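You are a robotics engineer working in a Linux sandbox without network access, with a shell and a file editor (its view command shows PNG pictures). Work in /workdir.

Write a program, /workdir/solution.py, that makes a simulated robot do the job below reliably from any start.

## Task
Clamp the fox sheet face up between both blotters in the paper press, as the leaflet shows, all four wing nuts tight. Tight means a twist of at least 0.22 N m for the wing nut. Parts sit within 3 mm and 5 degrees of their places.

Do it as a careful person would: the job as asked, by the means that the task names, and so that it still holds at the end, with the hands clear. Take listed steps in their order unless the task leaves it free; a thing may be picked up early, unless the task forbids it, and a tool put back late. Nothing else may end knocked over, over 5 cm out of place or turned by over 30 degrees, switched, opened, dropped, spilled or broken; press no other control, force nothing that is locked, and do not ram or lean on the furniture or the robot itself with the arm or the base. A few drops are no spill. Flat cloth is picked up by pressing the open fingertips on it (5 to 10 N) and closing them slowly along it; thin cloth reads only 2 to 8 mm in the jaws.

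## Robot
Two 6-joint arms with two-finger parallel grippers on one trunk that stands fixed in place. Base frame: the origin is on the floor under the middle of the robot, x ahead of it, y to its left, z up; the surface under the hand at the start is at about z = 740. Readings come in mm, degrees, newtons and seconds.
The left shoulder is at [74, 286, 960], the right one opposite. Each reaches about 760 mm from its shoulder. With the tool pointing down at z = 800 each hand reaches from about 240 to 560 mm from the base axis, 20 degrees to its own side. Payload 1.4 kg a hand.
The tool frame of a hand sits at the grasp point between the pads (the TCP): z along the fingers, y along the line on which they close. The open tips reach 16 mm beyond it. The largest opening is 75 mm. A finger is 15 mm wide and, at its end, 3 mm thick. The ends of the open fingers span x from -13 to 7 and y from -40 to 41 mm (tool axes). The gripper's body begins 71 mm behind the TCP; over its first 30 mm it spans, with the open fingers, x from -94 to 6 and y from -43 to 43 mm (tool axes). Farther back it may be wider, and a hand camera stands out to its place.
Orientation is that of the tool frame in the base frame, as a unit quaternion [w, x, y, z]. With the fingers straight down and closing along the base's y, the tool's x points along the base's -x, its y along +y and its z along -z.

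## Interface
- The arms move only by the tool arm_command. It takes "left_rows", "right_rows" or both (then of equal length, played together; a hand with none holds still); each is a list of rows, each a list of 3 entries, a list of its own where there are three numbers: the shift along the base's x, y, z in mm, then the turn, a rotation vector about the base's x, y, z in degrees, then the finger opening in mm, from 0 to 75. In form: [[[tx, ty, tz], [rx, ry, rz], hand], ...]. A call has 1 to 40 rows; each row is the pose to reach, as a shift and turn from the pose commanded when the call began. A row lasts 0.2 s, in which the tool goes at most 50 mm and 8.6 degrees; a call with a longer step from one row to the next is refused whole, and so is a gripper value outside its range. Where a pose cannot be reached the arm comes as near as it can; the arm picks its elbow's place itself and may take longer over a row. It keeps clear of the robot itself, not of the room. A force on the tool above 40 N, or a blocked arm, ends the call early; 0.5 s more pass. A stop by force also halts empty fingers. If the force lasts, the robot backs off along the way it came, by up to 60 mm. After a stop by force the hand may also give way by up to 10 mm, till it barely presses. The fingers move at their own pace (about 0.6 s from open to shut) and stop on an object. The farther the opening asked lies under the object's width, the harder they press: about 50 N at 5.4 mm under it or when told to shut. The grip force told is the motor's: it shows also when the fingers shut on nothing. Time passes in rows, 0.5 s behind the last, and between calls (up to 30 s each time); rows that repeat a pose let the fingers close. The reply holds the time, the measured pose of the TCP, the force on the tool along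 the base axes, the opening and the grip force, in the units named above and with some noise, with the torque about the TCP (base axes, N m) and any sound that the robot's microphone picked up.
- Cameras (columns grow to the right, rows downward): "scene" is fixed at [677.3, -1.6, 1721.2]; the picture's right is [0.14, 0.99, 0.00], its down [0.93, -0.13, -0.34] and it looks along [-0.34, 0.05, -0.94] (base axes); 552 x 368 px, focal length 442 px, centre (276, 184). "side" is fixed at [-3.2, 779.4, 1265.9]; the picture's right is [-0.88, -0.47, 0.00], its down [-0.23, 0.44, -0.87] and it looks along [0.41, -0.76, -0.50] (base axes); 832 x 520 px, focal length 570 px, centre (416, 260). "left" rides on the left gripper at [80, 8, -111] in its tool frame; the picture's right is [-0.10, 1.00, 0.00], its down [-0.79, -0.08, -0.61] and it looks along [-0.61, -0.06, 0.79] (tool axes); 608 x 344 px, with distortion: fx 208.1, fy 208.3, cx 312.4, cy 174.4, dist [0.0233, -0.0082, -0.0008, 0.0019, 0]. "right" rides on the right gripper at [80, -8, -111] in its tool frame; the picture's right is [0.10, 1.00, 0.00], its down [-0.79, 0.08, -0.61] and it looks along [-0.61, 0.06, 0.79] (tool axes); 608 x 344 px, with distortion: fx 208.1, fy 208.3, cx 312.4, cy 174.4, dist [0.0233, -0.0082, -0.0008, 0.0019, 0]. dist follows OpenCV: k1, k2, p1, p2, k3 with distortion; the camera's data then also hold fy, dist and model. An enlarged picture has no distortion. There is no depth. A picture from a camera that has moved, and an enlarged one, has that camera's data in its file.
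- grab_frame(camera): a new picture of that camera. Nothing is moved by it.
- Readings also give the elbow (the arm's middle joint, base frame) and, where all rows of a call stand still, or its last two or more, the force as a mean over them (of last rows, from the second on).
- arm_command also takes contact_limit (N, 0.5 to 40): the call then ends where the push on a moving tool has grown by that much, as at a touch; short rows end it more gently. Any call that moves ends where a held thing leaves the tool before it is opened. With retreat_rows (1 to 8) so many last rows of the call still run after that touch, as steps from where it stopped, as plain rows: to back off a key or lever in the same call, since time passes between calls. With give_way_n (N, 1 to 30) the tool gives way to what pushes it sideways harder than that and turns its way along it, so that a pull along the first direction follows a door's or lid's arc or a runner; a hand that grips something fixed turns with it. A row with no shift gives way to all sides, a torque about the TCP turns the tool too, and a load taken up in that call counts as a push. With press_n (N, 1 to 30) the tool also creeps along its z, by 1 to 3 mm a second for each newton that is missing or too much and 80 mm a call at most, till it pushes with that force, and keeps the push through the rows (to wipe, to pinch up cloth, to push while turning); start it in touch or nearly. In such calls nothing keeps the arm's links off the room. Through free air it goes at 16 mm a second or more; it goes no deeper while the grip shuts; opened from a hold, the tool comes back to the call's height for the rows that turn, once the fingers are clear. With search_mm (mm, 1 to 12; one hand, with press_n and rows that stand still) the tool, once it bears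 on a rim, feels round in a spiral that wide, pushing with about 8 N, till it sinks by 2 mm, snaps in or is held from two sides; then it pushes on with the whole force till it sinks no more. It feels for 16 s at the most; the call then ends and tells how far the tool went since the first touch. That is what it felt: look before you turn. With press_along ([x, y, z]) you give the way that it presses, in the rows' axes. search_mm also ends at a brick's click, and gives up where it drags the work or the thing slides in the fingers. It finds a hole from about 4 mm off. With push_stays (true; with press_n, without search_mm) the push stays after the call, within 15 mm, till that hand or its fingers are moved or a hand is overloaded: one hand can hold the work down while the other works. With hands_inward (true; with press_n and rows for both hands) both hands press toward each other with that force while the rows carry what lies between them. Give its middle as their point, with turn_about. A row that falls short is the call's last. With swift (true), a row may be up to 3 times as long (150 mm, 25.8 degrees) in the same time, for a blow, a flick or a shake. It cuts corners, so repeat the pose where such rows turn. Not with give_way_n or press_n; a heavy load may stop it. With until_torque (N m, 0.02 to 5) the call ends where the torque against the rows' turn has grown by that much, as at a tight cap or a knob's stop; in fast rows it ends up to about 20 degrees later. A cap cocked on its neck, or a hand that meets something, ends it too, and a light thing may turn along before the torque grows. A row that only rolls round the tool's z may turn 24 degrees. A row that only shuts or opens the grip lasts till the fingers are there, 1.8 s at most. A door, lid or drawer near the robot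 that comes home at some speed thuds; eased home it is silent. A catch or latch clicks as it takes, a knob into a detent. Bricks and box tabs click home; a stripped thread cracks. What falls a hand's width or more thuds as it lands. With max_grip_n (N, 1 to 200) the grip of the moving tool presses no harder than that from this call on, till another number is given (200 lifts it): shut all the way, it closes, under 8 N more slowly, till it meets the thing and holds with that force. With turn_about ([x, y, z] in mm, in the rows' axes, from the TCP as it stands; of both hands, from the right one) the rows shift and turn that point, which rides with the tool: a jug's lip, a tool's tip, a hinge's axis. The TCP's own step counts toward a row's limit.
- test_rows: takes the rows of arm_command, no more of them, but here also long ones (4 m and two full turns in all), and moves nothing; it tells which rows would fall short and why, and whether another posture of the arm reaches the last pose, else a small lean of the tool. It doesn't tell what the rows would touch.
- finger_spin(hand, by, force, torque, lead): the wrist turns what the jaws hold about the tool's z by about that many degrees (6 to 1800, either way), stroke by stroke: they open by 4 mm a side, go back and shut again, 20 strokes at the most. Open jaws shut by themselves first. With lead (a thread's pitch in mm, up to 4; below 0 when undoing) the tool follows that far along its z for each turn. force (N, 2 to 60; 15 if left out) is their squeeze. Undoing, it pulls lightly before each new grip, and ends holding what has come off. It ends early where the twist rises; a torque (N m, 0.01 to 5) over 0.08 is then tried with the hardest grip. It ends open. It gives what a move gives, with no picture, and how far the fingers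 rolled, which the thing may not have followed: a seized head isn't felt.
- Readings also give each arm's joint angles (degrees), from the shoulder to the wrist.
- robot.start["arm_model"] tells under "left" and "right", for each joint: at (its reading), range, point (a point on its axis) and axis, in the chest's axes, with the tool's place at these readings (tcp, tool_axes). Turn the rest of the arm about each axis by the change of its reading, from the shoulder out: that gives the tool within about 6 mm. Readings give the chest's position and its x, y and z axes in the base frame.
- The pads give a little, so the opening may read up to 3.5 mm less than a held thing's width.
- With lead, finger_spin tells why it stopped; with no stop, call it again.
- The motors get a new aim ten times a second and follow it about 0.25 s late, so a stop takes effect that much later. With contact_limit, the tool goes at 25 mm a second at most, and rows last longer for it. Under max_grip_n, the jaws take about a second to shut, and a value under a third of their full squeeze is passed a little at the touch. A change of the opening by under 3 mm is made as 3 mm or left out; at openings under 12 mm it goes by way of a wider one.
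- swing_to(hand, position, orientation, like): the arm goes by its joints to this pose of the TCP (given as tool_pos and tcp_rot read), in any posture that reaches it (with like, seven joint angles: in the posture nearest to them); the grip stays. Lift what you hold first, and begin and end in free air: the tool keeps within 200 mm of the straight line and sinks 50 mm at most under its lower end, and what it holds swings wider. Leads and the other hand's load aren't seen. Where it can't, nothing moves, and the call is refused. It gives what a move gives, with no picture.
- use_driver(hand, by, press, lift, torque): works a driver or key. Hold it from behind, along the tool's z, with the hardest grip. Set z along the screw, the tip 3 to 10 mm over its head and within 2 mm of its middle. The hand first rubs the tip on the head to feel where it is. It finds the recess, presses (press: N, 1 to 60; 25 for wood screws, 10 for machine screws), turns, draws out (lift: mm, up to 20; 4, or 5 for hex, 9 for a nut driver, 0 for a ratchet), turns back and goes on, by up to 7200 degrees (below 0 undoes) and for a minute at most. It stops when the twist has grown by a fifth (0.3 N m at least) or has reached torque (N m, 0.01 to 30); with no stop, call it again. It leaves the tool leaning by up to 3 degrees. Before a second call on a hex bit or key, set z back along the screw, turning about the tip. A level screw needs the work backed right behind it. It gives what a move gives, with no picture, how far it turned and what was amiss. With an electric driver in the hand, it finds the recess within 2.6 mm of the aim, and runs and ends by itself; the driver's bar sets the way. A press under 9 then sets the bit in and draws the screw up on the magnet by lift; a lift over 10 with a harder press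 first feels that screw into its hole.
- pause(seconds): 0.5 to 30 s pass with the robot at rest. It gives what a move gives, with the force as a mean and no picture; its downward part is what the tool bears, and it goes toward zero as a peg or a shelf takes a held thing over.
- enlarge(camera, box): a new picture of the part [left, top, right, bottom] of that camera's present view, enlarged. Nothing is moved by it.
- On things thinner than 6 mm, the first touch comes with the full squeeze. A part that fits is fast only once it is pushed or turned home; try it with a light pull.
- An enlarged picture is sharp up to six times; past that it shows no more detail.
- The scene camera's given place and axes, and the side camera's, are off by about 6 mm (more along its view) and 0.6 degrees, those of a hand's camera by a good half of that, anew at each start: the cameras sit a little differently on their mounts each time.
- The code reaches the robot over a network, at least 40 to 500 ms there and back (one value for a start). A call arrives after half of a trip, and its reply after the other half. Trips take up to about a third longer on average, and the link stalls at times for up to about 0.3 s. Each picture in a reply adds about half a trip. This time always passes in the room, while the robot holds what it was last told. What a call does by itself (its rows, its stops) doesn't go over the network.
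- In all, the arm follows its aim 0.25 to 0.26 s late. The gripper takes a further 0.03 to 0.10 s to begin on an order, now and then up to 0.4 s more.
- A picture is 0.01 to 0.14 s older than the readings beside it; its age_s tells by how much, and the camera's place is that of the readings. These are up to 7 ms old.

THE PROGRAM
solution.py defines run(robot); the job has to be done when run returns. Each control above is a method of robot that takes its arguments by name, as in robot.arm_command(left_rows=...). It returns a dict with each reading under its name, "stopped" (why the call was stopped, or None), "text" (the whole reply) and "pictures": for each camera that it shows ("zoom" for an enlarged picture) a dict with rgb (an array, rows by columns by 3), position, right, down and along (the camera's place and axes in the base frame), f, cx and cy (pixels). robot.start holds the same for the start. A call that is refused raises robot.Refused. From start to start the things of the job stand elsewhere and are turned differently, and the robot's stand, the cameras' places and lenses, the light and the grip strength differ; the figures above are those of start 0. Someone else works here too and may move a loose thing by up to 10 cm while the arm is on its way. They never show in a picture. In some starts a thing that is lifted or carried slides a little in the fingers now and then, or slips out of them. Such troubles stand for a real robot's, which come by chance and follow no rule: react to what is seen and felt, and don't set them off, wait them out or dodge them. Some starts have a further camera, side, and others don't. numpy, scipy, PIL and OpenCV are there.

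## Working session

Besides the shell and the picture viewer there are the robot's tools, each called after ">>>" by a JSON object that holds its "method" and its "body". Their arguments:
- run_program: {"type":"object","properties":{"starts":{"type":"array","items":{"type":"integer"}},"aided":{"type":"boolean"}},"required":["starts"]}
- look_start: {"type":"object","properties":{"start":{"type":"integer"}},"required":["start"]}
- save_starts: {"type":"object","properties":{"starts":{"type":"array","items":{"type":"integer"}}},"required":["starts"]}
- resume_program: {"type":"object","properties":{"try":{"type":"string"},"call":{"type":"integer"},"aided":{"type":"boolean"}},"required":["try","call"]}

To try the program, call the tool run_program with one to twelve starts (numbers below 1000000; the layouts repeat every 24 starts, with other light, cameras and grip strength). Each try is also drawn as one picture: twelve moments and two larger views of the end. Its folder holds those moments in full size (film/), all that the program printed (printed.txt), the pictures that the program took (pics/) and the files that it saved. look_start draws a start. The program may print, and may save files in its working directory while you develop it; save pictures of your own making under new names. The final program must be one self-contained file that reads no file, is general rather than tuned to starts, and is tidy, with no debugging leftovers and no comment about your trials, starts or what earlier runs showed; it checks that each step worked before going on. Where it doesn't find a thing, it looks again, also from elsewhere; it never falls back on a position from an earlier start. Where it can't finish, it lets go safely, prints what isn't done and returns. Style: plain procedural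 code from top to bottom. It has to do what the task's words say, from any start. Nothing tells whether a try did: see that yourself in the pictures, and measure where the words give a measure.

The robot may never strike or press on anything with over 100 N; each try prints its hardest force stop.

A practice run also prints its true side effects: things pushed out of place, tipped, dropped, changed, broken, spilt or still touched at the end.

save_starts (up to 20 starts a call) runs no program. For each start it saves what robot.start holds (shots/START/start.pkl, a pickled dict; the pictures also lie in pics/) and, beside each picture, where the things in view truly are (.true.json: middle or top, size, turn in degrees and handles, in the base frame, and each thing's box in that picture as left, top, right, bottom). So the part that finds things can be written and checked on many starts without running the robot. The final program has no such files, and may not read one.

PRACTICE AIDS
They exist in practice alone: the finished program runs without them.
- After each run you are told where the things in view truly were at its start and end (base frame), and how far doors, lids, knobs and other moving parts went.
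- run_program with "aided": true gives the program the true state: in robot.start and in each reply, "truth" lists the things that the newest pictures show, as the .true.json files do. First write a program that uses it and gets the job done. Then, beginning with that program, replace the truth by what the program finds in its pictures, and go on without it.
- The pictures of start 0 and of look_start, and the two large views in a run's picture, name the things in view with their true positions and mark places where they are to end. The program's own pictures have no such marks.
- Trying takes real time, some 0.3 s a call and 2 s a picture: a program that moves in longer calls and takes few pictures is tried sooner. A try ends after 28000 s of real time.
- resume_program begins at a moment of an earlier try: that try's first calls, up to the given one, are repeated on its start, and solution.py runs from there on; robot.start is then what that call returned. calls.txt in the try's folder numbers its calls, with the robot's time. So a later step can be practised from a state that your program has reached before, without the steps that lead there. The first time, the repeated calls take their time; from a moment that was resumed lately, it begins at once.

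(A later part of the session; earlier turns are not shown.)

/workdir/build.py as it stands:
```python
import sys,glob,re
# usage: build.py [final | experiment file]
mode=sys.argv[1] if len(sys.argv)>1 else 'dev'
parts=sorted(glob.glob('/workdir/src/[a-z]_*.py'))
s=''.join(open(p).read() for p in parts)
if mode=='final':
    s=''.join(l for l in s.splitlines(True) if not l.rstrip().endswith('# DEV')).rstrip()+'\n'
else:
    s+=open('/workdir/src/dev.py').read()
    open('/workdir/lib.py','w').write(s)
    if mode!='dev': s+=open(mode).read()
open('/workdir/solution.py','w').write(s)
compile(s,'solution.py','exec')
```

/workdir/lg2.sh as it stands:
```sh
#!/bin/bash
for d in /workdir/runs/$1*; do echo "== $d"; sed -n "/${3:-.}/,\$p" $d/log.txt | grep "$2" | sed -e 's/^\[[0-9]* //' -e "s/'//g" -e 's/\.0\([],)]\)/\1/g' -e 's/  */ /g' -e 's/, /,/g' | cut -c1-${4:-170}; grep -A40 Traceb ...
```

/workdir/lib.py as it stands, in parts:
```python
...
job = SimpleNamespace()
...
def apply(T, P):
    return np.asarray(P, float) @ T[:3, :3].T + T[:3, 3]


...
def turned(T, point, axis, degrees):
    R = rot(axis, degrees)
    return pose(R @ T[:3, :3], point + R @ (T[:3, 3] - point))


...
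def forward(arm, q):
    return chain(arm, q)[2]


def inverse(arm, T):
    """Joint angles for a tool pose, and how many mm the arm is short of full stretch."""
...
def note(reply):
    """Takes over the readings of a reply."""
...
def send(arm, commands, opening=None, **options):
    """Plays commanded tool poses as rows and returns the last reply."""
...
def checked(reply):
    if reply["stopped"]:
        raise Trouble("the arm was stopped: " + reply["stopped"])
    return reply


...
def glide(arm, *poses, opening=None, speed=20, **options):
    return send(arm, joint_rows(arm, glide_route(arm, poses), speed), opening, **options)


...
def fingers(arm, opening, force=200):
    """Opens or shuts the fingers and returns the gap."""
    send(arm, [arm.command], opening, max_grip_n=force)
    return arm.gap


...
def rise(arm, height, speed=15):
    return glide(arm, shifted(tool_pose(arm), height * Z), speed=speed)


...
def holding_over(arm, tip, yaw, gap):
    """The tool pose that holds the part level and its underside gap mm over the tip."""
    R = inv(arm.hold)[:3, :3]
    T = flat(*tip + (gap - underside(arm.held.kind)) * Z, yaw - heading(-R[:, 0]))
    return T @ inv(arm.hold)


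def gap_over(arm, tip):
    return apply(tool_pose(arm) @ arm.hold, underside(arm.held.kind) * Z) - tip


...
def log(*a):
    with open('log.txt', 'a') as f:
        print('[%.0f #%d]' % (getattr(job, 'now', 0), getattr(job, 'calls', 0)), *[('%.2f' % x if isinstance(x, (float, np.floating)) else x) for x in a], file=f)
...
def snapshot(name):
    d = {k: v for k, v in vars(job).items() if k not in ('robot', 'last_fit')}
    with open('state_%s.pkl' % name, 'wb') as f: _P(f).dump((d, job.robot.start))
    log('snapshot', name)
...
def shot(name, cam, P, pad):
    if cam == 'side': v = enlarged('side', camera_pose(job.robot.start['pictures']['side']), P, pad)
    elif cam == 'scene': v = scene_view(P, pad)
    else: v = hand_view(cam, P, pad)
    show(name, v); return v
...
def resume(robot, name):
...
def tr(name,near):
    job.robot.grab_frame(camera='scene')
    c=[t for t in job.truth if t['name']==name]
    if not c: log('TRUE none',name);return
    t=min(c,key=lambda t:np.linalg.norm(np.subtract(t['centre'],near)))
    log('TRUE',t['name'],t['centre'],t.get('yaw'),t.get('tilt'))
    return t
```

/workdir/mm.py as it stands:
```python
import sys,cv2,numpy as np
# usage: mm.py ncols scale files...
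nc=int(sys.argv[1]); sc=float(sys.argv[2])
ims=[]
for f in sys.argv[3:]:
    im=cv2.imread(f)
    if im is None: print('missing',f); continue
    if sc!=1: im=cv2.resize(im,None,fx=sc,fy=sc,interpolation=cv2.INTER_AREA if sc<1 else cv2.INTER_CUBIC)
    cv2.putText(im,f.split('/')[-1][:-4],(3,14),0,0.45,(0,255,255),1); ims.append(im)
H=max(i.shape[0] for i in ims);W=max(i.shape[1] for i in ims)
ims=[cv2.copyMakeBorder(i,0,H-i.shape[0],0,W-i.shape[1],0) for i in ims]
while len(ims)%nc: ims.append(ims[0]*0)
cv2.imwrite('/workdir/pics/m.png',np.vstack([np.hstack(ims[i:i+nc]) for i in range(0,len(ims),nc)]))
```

```bash
cd /workdir && ./lg2.sh 038 . . 220; python3 mm.py 3 0.8 $(ls runs/038_start0/dbg/*.jpg | tail -6)
```

```text
== /workdir/runs/038_start0
#346] RESUMED 036_start0/state_nut.pkl 0.20
#347] q [ 31.08 34.03 -1.03 -35.25 9.12 57.03]
#348] regained [ 31.11 34.02 -1.05 -35.24 9.12 57. ] [-0.03 0. 0.02 -0.02 0. 0.03]
#350] parked [-84.96 -5.3 5.22 -20.21 0.03 0.14] [-0.26 -0.63 0.42 0.25 -0.31 -0.55]
#352] 001_small [342. -92.] 0.69 [332.65 -90.9 755.53] 90.39 0.95
#353] 002_small [ 388. -142.] 0.61 [ 389.69 -139.91 747.91] 1.12 0.98
#354] 003_small [ 328. -264.] 0.57 [ 329.98 -262.52 748.04] 1.03 0.95
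#355] 004_small [ 326. -140.] 0.56 [ 328.18 -138.27 748.03] 0.76 0.95
#355] plan 12.30 0
#357] 005_look [-2.17 0.57 -2.32 -1.25 -0.06 0.67] 0.92
#360] 006_look [-0.42 0.57 -0.69 0.11 -0.2 -0.07] 0.94
#361] down [-0.93 -1.25 0.06 0.03 0.05 0.05] [-0.2 -0.6 5.9]
#362] gap 14.90 16
#366] 007_hold [ 0.84 -0.01 17.78] 0.81 [ 0.27 0.09 18.71] 0.82 -0.21 0.83
#366] 008_stud [-1.13 0.46 -0.01] 0.76
#371] settle gave up [-1.04 -0.68 -0.35 -0.49 0.22 0.12]
#372] 009_hold [ 0.94 0.02 17.78] 0.93 [ 0.75 0.06 18.06] 0.92 -0.09 0.92
#372] 010_stud [0.24 0.38 0.07] 0.77
#372] lined [0.9 0.36 7.27]
#376] settle gave up [-0.34 -0.72 -0.86 -0.25 0.22 -0.06]
#377] 011_hold [ 0.98 -0.01 17.78] 0.93 [ 0.82 0.02 18.01] 0.93 -0.20 0.93
#377] 012_stud [ 0.05 -0.19 0.04] 0.78
#377] lined [0.41 0.98 7.82]
#381] settle gave up [-0.8 -0.84 -1.97 -0.25 0.5 -0.03]
#382] 013_hold [ 1.04 0. 17.78] 0.89 [ 1.31 -0.04 17.41] 0.91 -0.45 0.90
#382] 014_stud [-0.14 0.28 0.04] 0.80
#382] lined [1.11 0.57 8.91]
#383] TRUE wing nut [411,-46,825] -57.00 0
#383] snapshot over
#384] down [-0.75 -0.75 -3.25] F [-0.1 -0.2 0.5] T [ 0.01 0.01 -0.01] lag [ 0.05 0.63 0.19 -0.2 0.25 -0.15] q6 86 gap 14.60
#385] push [-0.96 -0.29 -4.65] F [0. 0.7 3.2] T [ 0.04 0. -0.02] lag [ 0.07 0.8 0.28 -0.41 0.1 -0.17] q6 86 gap 14.60
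#386] push [-0.92 -0.27 -4.75] F [-1.4 -0.7 3.9] T [ 0.04 -0.02 0.01] lag [ 0.11 1.04 0.56 -0.94 0.1 -0.2 ] q6 86 gap 14.60
#387] push [-0.9 -0.24 -4.95] F [-1. -0.8 4.4] T [ 0.03 -0.01 0.06] lag [ 0.08 1.29 0.8 -1.42 0.1 -0.17] q6 86 gap 14.60
#388] TRUE wing nut [409,-47,813] -64.00 0
#389] 015_on
#389] snapshot touch
#390] turn [-0.68 -0.32 -4.43] F [0.3 1.6 4.4] T [-0.04 0.1 0.05] lag [-0.17 0.46 0.54 -0.92 -0.16 -0.73] q6 56 gap 14.60
#391] TRUE wing nut [409,-47,812] -94.00 0
#392] turn [-0.67 -0.63 -4.72] F [0.2 0.2 2.4] T [-0.03 -0.01 0.04] lag [-0.2 0.33 0.9 -1.41 -0.17 -0.77] q6 27 gap 14.60
#393] TRUE wing nut [409,-47,812] -124.00 0
#394] turn [-0.35 -0.71 -4.47] F [0.5 0. 2.9] T [-0.06 0.04 0.06] lag [-0.22 0.47 0.55 -1.01 -0.05 -0.74] q6 -2 gap 14.60
#395] TRUE wing nut [409,-47,812] -154.00 0
#396] turn [-0.72 -0.93 -5.15] F [-0.4 -1.1 2.9] T [0.01 0.04 0.03] lag [-0.2 0.77 -0. -0.11 -0.15 -1.16] q6 -31 gap 14.60
#397] TRUE wing nut [409,-47,812] 176.00 0
#398] turn [-0.8 -0.99 -5.56] F [-1.2 -2.1 0.7] T [ 0.11 -0.12 0.05] lag [-0.21 0.78 -0.07 -0.37 0.11 -0.73] q6 -61 gap 14.60
#399] TRUE wing nut [409,-47,812] 146.00 0
#400] turn [-1.08 -1.08 -5.46] F [-1.6 -1.1 -0.2] T [ 0.06 -0.21 0.09] lag [-0.13 0.66 0.17 -0.62 0.44 -0.91] q6 -91 gap 14.60
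#401] TRUE wing nut [409,-47,812] 116.00 0
#402] 016_on
#403] pull [-1.8 -1.16 -3.52] F [ 1. 0.5 -6.6] T [0.02 0.01 0.08] lag [-0.13 -1.95 -1.33 1.77 0.46 -0.35] q6 -92 gap 14.60
#404] TRUE wing nut [409,-46,813] 115.00 0
```

```bash
cd /workdir && cat > exp9.py <<'E'
def st(tag,R,tip):
    lag=inverse(R,R.command)[0]-R.q
    log(tag,gap_over(R,tip),'F',R.force,'T',R.torque[2],'lag',lag,'q6 %.1f'%R.q[5],'gap',R.gap)
def run(robot):
    resume(robot,'touch');L,R=job.arms
    note(job.robot.pause(seconds=.5))
    i,yaw,tip=job.x;seat=job.seats[i];st('at',R,tip)
    if R.gap<10: return
    z=-2.5
    for k in range(15):
        r=glide(R,*[holding_over(R,tip,yaw-a,z-(5 if k==0 else 0)) for a in range(30,181,30)],speed=25,until_torque=0.12)
        st('stroke %d'%k,R,tip);t=tr('wing nut',tip)
        if r['stopped']: break
        z-=0.625
        fingers(R,56)
        checked(glide(R,*[holding_over(R,tip,yaw-a,z) for a in range(150,-1,-30)],speed=25))
        st('back',R,tip)
        fingers(R,0)
        if k==9: job.x=(i,yaw,tip,z);snapshot('nearly')
    log(r['text'])
    shot('on',R,[tip,tip-20*Z,tip+20*Z],14)
    for k in range(14):
        if R.q[5]<-112: break
        axis=apply(forward(R,R.q)@R.hold,0*Z)
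        send(R,[turned(R.command,axis,Z,-3)]*2);st('step',R,tip);tr('wing nut',tip)
    tr('press base',tip);tr('press plate',tip)
    fingers(R,56);rise(R,30)
E
python3 build.py exp9.py
```

```text
(no output)
```

>>> {"method": "resume_program", "body": {"try": "038_start0", "call": 389, "aided": true}}

```text
start 0: the program ran to its end; ended at 835 s after 109 calls; force stops 0; side effects: none; picture: runs/039_start0/film.png
truly, at the start (base frame, mm): press base middle [503.0, 34.0, 776.0], turned -87.0 degrees; blotter middle [483.0, -158.0, 815.0], turned 90.0 degrees; fox sheet middle [483.0, -111.0, 805.0], turned -90.0 degrees; blotter middle [483.0, -208.0, 815.0], turned 90.0 degrees; press plate middle [469.0, 273.0, 767.0], turned -3.0 degrees; spacer washer middle [349.0, 74.0, 752.0], turned 48.0 degrees; spacer washer middle [344.0, 22.0, 752.0], turned -143.0 degrees; spacer washer middle [281.0, 168.0, 752.0], turned 123.0 degrees; spacer washer middle [295.0, 432.0, 752.0], turned 133.0 degrees; wing nut middle [342.0, -73.0, 756.0], turned 87.0 degrees; wing nut middle [326.0, -122.0, 758.0], turned 175.0 degrees; wing nut middle [326.0, -184.0, 758.0], turned -170.0 degrees; wing nut middle [326.0, -246.0, 758.0], turned -155.0 degrees; press drawing board middle [438.0, 100.0, 744.0], turned -90.0 degrees; sheet holder middle [483.0, -160.0, 762.0], turned -90.0 degrees
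truly, at the end (base frame, mm): press base middle [503.0, 34.0, 776.0], turned -87.0 degrees; press plate middle [504.0, 33.0, 798.0], turned -87.0 degrees; spacer washer middle [401.0, 104.0, 800.0], turned 157.0 degrees; spacer washer middle [410.0, -46.0, 788.0], turned -55.0 degrees; spacer washer middle [281.0, 168.0, 752.0], turned 123.0 degrees; spacer washer middle [295.0, 432.0, 752.0], turned 133.0 degrees; wing nut middle [342.0, -75.0, 756.0], turned 87.0 degrees; wing nut middle [326.0, -122.0, 758.0], turned 175.0 degrees; wing nut middle [409.0, -46.0, 803.0], turned 105.0 degrees; wing nut middle [326.0, -246.0, 758.0], turned -155.0 degrees; sheet holder middle [483.0, -161.0, 762.0], turned -90.0 degrees; press drawing board middle [438.0, 100.0, 744.0], turned -90.0 degrees; leaflet middle [749.0, 77.0, 873.0], turned -93.0 degrees
```

```bash
cd /workdir && ./lg2.sh 039 . . 200; cat runs/039*/printed.txt
```

```text
== /workdir/runs/039_start0
#389] RESUMED 038_start0/state_touch.pkl 0.70
#390] at [-0.79 -0.16 -5.05] F [-0.52 -0.51 4.92] T 0.06 lag [ 0.08 1.25 0.85 -1.43 0.1 -0.17] q6 86.1 gap 14.60
#391] stroke 0 [-1.25 -0.85 -5.23] F [-0.3 -0.1 0.1] T 0.09 lag [-0.16 0.53 -0.35 -0.13 0.34 -0.51] q6 -91.5 gap 14.60
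#392] TRUE wing nut [409,-47,812] 116.00 0
#394] back [ 0.2 -1.54 -0.83] F [-1. -1.1 0. ] T 0.00 lag [ 0.22 0.56 -0.4 0.07 0.11 0.3 ] q6 86.0 gap 55.80
#396] stroke 1 [-1.75 0.24 -1.42] F [-1.5 -0.1 -0.2] T 0.08 lag [-0.22 0.58 -0.57 0.2 0.13 -0.62] q6 -91.4 gap 14.60
#397] TRUE wing nut [409,-47,811] -64.00 0
#399] back [ 1.15 -1.53 -1.21] F [-1.1 -0.5 0.5] T -0.03 lag [ 0.27 0.54 -0.32 0.18 0.16 0.53] q6 85.8 gap 55.80
#401] stroke 2 [-1.82 0.66 -1.36] F [-1.3 -1.2 0.3] T 0.05 lag [-0.19 0.47 -0.23 -0.13 -0.06 -0.75] q6 -91.2 gap 14.60
#402] TRUE wing nut [409,-47,811] 116.00 0
#404] back [ 1.09 -0.67 -2.06] F [-0.5 -1. 0.3] T 0.00 lag [ 0.17 0.71 -0.67 0.6 0.17 0.24] q6 86.1 gap 56.40
#406] stroke 3 [-2.01 0.18 -2.87] F [-0.9 -0.1 0.2] T 0.07 lag [-0.12 0.62 -0.7 0.29 -0.12 -0.62] q6 -91.4 gap 14.60
#407] TRUE wing nut [409,-46,810] -64.00 0
#409] back [ 2.67 -1.25 -2.42] F [ 0.1 -0.4 0.3] T -0.04 lag [ 0.35 0.76 -0.69 0.82 0.18 0.35] q6 86.0 gap 56.40
#411] stroke 4 [-2.3 1.29 -3.31] F [-0.8 0.1 -0.2] T 0.01 lag [-0.2 0.31 -0.12 -0.18 -0.27 -0.78] q6 -91.2 gap 14.60
#412] TRUE wing nut [409,-46,809] 117.00 0
#414] back [ 1.18 -1.75 -2.8 ] F [-1.2 -0.7 -0.3] T -0.02 lag [ 0.25 0.65 -0.44 0.23 0.27 0.4 ] q6 85.9 gap 56.10
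#416] stroke 5 [-2.72 1.53 -3.83] F [-1.5 0. -0.1] T 0.05 lag [-0.19 0.41 -0.28 -0.07 -0.42 -0.8 ] q6 -91.2 gap 14.60
#417] TRUE wing nut [409,-46,809] -63.00 0
#419] back [ 1.09 -2.36 -4.41] F [-0.2 0. 0.8] T -0.10 lag [ 0.3 0.64 -0.67 0.48 0.27 0.6 ] q6 85.7 gap 55.50
#421] stroke 6 [-2.87 1.64 -4.71] F [-1.5 0. -0.9] T 0.04 lag [-0.24 0.55 -0.58 0.25 -0.37 -0.87] q6 -91.1 gap 14.60
#422] TRUE wing nut [409,-46,808] 118.00 0
#424] back [ 1.26 -1.67 -3.82] F [-1.1 -1.4 -0.5] T -0.02 lag [ 0.22 0.54 -0.2 -0.01 0.32 0.41] q6 85.9 gap 56.10
#426] stroke 7 [-2.74 1.84 -4.59] F [-0.5 -0.2 -0.3] T 0.04 lag [-0.29 0.61 -0.51 0.16 -0.27 -0.81] q6 -91.2 gap 14.60
#427] TRUE wing nut [409,-46,808] -62.00 0
#429] back [ 0.87 -1.65 -4.61] F [-1. -0.8 -0.7] T 0.02 lag [ 0.21 0.69 -0.51 0.26 0.27 0.44] q6 85.9 gap 56.40
#431] stroke 8 [-2.54 1.12 -5.5 ] F [-0.7 0.6 -0.2] T 0.07 lag [-0.2 0.64 -0.64 0.26 -0.27 -0.91] q6 -91.1 gap 14.60
#432] TRUE wing nut [409,-46,807] 119.00 0
#434] back [ 2.77 -0.98 -5.44] F [ 0.1 -1.1 0.2] T -0.02 lag [ 0.26 0.66 -0.51 0.69 0.33 0.43] q6 85.9 gap 56.10
#436] stroke 9 [-2.34 1.12 -6.5 ] F [-1.8 -1.1 0.5] T 0.06 lag [-0.18 0.59 -0.63 0.31 -0.27 -0.82] q6 -91.2 gap 14.60
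#437] TRUE wing nut [409,-46,806] -60.00 0
#439] back [ 2.22 -1.33 -5.39] F [ 0.9 0.4 -0.8] T 0.00 lag [ 0.26 0.59 -0.21 0.24 0.32 0.66] q6 85.7 gap 56.40
#440] snapshot nearly
#441] stroke 10 [-2.56 1.7 -6.31] F [-2.3 -0.4 -0.6] T 0.05 lag [-0.29 0.49 -0.27 -0.06 -0.22 -0.97] q6 -91.0 gap 14.60
#442] TRUE wing nut [409,-46,806] 121.00 0
#444] back [ 1.25 -1.57 -6.03] F [-1.9 -1.3 -0.6] T -0.02 lag [ 0.21 0.55 -0.15 -0.07 0.32 0.42] q6 85.9 gap 56.40
#446] stroke 11 [-2.51 1.49 -6.83] F [-2.1 -1.1 -0.1] T 0.07 lag [-0.24 0.39 -0.07 -0.34 -0.27 -0.69] q6 -91.3 gap 14.60
#447] TRUE wing nut [409,-46,805] -57.00 0
#449] back [ 1.68 -0.85 -6.29] F [ 0.1 -0.5 0. ] T -0.03 lag [ 0.3 0.77 -0.45 0.37 0.01 0.43] q6 85.9 gap 56.10
#451] stroke 12 [-2.12 1.52 -7.38] F [-0.6 0.3 0.5] T 0.10 lag [-0.25 0.63 -0.47 0.14 -0.18 -0.75] q6 -91.2 gap 14.60
#452] TRUE wing nut [409,-46,804] 124.00 0
#454] back [ 0.61 -1.05 -7.55] F [-0.6 -1.2 0.5] T -0.01 lag [ 0.15 0.53 -0.18 -0.06 0.21 0.48] q6 85.9 gap 56.10
#456] stroke 13 [-2.19 0.97 -8.38] F [-1.6 -1.2 0.1] T 0.09 lag [-0.27 0.62 -0.54 0.17 -0.02 -0.83] q6 -91.1 gap 14.90
#457] TRUE wing nut [409,-46,804] -53.00 0
#459] back [ 0.75 -2.09 -8.55] F [-1.4 -1.2 0.4] T -0.03 lag [ 0.23 0.65 -0.49 0.16 0.32 0.41] q6 85.9 gap 56.10
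#461] stroke 14 [-2.4 1.91 -9.14] F [-0.2 -0.2 -0.8] T 0.09 lag [-0.25 0.36 -0.11 -0.13 -0.32 -1. ] q6 -91.0 gap 14.60
#462] TRUE wing nut [409,-46,803] 133.00 0
#464] back [ 0.72 -1.77 -8.66] F [-2.4 -1.9 -0.7] T 0.00 lag [ 0.24 0.6 -0.27 -0.04 0.21 0.55] q6 85.8 gap 55.80
#465] time_s: 798.9
left_tool_pos: [83.1,582.2,1043.7]
left_tcp_rot: [0.128,-0.664,0.727,0.12]
left_wrist_force: [0.2,1.2,0]
left_wrist_torque: [0,0,0.02]
left_finger_gap: 35.6
left_grip_force: 0.0
left_joint angles: [-85.2,-5.1,0,94.7,70.1,90.2,-0.4]
left_elbow: [59.8,297,1223]
right_tool_pos: [407.7,-46.6,814.1]
right_tcp_rot: [0.062,0.476,0.876,-0.051]
right_wrist_force: [-0.2,-0.2,-0.8]
right_wrist_torque: [-0.04,0.05,0.09]
right_finger_gap: 14.6
right_grip_force: 50.4
right_joint angles: [33.8,43.7,0,81.5,56.7,99,91]
right_elbow: [228.1,-188.2,1150.9]
right joints allow a turn about the tools z of: [20,-220]
chest position: [-0,-0.2,960.1]
chest axes: [[1,0,0],[0,1,0],[0,0,1]]
#466] 001_on
#467] step [ 0.35 -1.42 -8.59] F [-0.1 -0.7 0. ] T 0.02 lag [ 0.22 0.32 0.24 -0.8 0.15 -0.63] q6 84.0 gap 14.30
#468] TRUE wing nut [409,-46,803] 133.00 0
#469] step [ 0.27 -1.09 -8.39] F [ 0.7 -1.3 2.1] T -0.03 lag [ 0.27 0.22 0.47 -0.99 0.17 -0.33] q6 80.6 gap 13.90
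#470] TRUE wing nut [409,-46,803] 133.00 0
#471] step [-0.01 -0.85 -8.38] F [1.4 0.1 2.5] T 0.01 lag [ 0.11 0.17 0.54 -1.07 0.19 -0.17] q6 77.5 gap 13.90
#472] TRUE wing nut [409,-46,803] 133.00 0
#473] step [-0.08 -0.7 -8.38] F [1.4 0.2 1.9] T 0.07 lag [ 0.1 0. 0.84 -1.46 0.22 -0.7 ] q6 75.0 gap 13.90
#474] TRUE wing nut [409,-46,803] 133.00 0
#475] step [-0.25 -0.83 -8.55] F [ 0.1 -0.7 1.3] T 0.02 lag [ 0.08 0.01 0.79 -1.5 0.32 -1.03] q6 72.3 gap 13.90
#476] TRUE wing nut [409,-46,803] 131.00 0
#477] step [-0.34 -0.58 -8.72] F [ 0.4 -0.9 2.8] T 0.03 lag [ 0. 0.04 0.68 -1.36 0.36 -0.9 ] q6 69.2 gap 13.90
#478] TRUE wing nut [409,-46,803] 128.00 0
#479] step [-0.4 -0.64 -8.62] F [0.8 0.4 1.9] T 0.07 lag [-0. -0.09 0.93 -1.67 0.45 -1.13] q6 66.4 gap 13.90
#480] TRUE wing nut [409,-46,803] 126.00 0
#481] step [-0.59 -0.41 -8.48] F [-0.2 -0.7 1.9] T 0.02 lag [-0.02 -0.02 0.85 -1.59 0.49 -0.99] q6 63.3 gap 13.90
#482] TRUE wing nut [409,-46,803] 123.00 0
#483] step [-0.78 -0.23 -8.46] F [ 0.4 -0.4 1.4] T 0.05 lag [-0. 0.02 0.78 -1.53 0.39 -0.9 ] q6 60.2 gap 13.90
#484] TRUE wing nut [409,-46,803] 120.00 0
#485] step [-0.73 -0.41 -8.42] F [0.4 0.7 2.7] T 0.09 lag [ 0.05 0.18 0.51 -1.29 0.28 -0.99] q6 57.3 gap 13.60
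#486] TRUE wing nut [409,-46,803] 117.00 0
#487] step [-0.67 -0.44 -8.39] F [2.1 0. 3.4] T 0.07 lag [ 0.04 0.21 0.44 -1.17 0.31 -0.64] q6 53.9 gap 13.60
#488] TRUE wing nut [409,-46,803] 114.00 0
#489] step [-0.76 -0.37 -8.61] F [ 0.3 -0.7 3.1] T 0.04 lag [-0.04 -0.05 0.85 -1.61 0.35 -0.9 ] q6 51.2 gap 13.60
#490] TRUE wing nut [409,-46,803] 111.00 0
#491] step [-0.58 -0.66 -8.6 ] F [ 0.7 -0.2 3.1] T 0.05 lag [ 0.03 -0.1 0.96 -1.75 0.23 -1.12] q6 48.5 gap 13.60
#492] TRUE wing nut [409,-46,803] 108.00 0
#493] step [-0.66 -0.54 -8.51] F [0.4 0.2 0.7] T 0.04 lag [ 0.02 0.3 0.26 -1.02 0.2 -0.87] q6 45.3 gap 13.60
#494] TRUE wing nut [409,-46,803] 105.00 0
#495] TRUE press base [503,34,776] -87.00 0
#496] TRUE press plate [504,33,798] -87.00 5
```

```bash
cd /workdir; ls -l --time-style=full-iso runs/039_start0 runs/039_start0/dbg | cut -c30-; ls -l --time-style=full-iso exp9.py | cut -c30-; ls src; python3 mm.py 2 1.2 runs/039_start0/dbg/001_on.jpg runs/038_start0/dbg/016_on.jpg
```

```text
186 1970-01-01 00:00:00.000000000 +0000 calls.txt
096 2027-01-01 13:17:52.283760141 +0000 dbg
096 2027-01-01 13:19:06.372517884 +0000 film
013 1970-01-01 00:00:00.000000000 +0000 film.png
183 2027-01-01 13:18:50.384517300 +0000 log.txt
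484 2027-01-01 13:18:53.197231930 +0000 moves.pkl
096 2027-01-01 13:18:50.376803628 +0000 pics
  0 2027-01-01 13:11:29.577403082 +0000 printed.txt
407 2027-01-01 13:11:29.295040019 +0000 solution.py
645 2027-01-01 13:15:47.575425704 +0000 state_nearly.pkl



67 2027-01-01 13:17:52.283760141 +0000 001_on.jpg
71 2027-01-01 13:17:52.285346311 +0000 001_on.pkl
 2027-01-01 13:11:21.156500881 +0000 exp9.py
__pycache__
a_geom.py
b_arm.py
c_vis.py
d_shapes.py
dev.py
e_survey.py
f_cal.py
g_grip.py
h_sheets.py
i_plate.py
j_small.py
```

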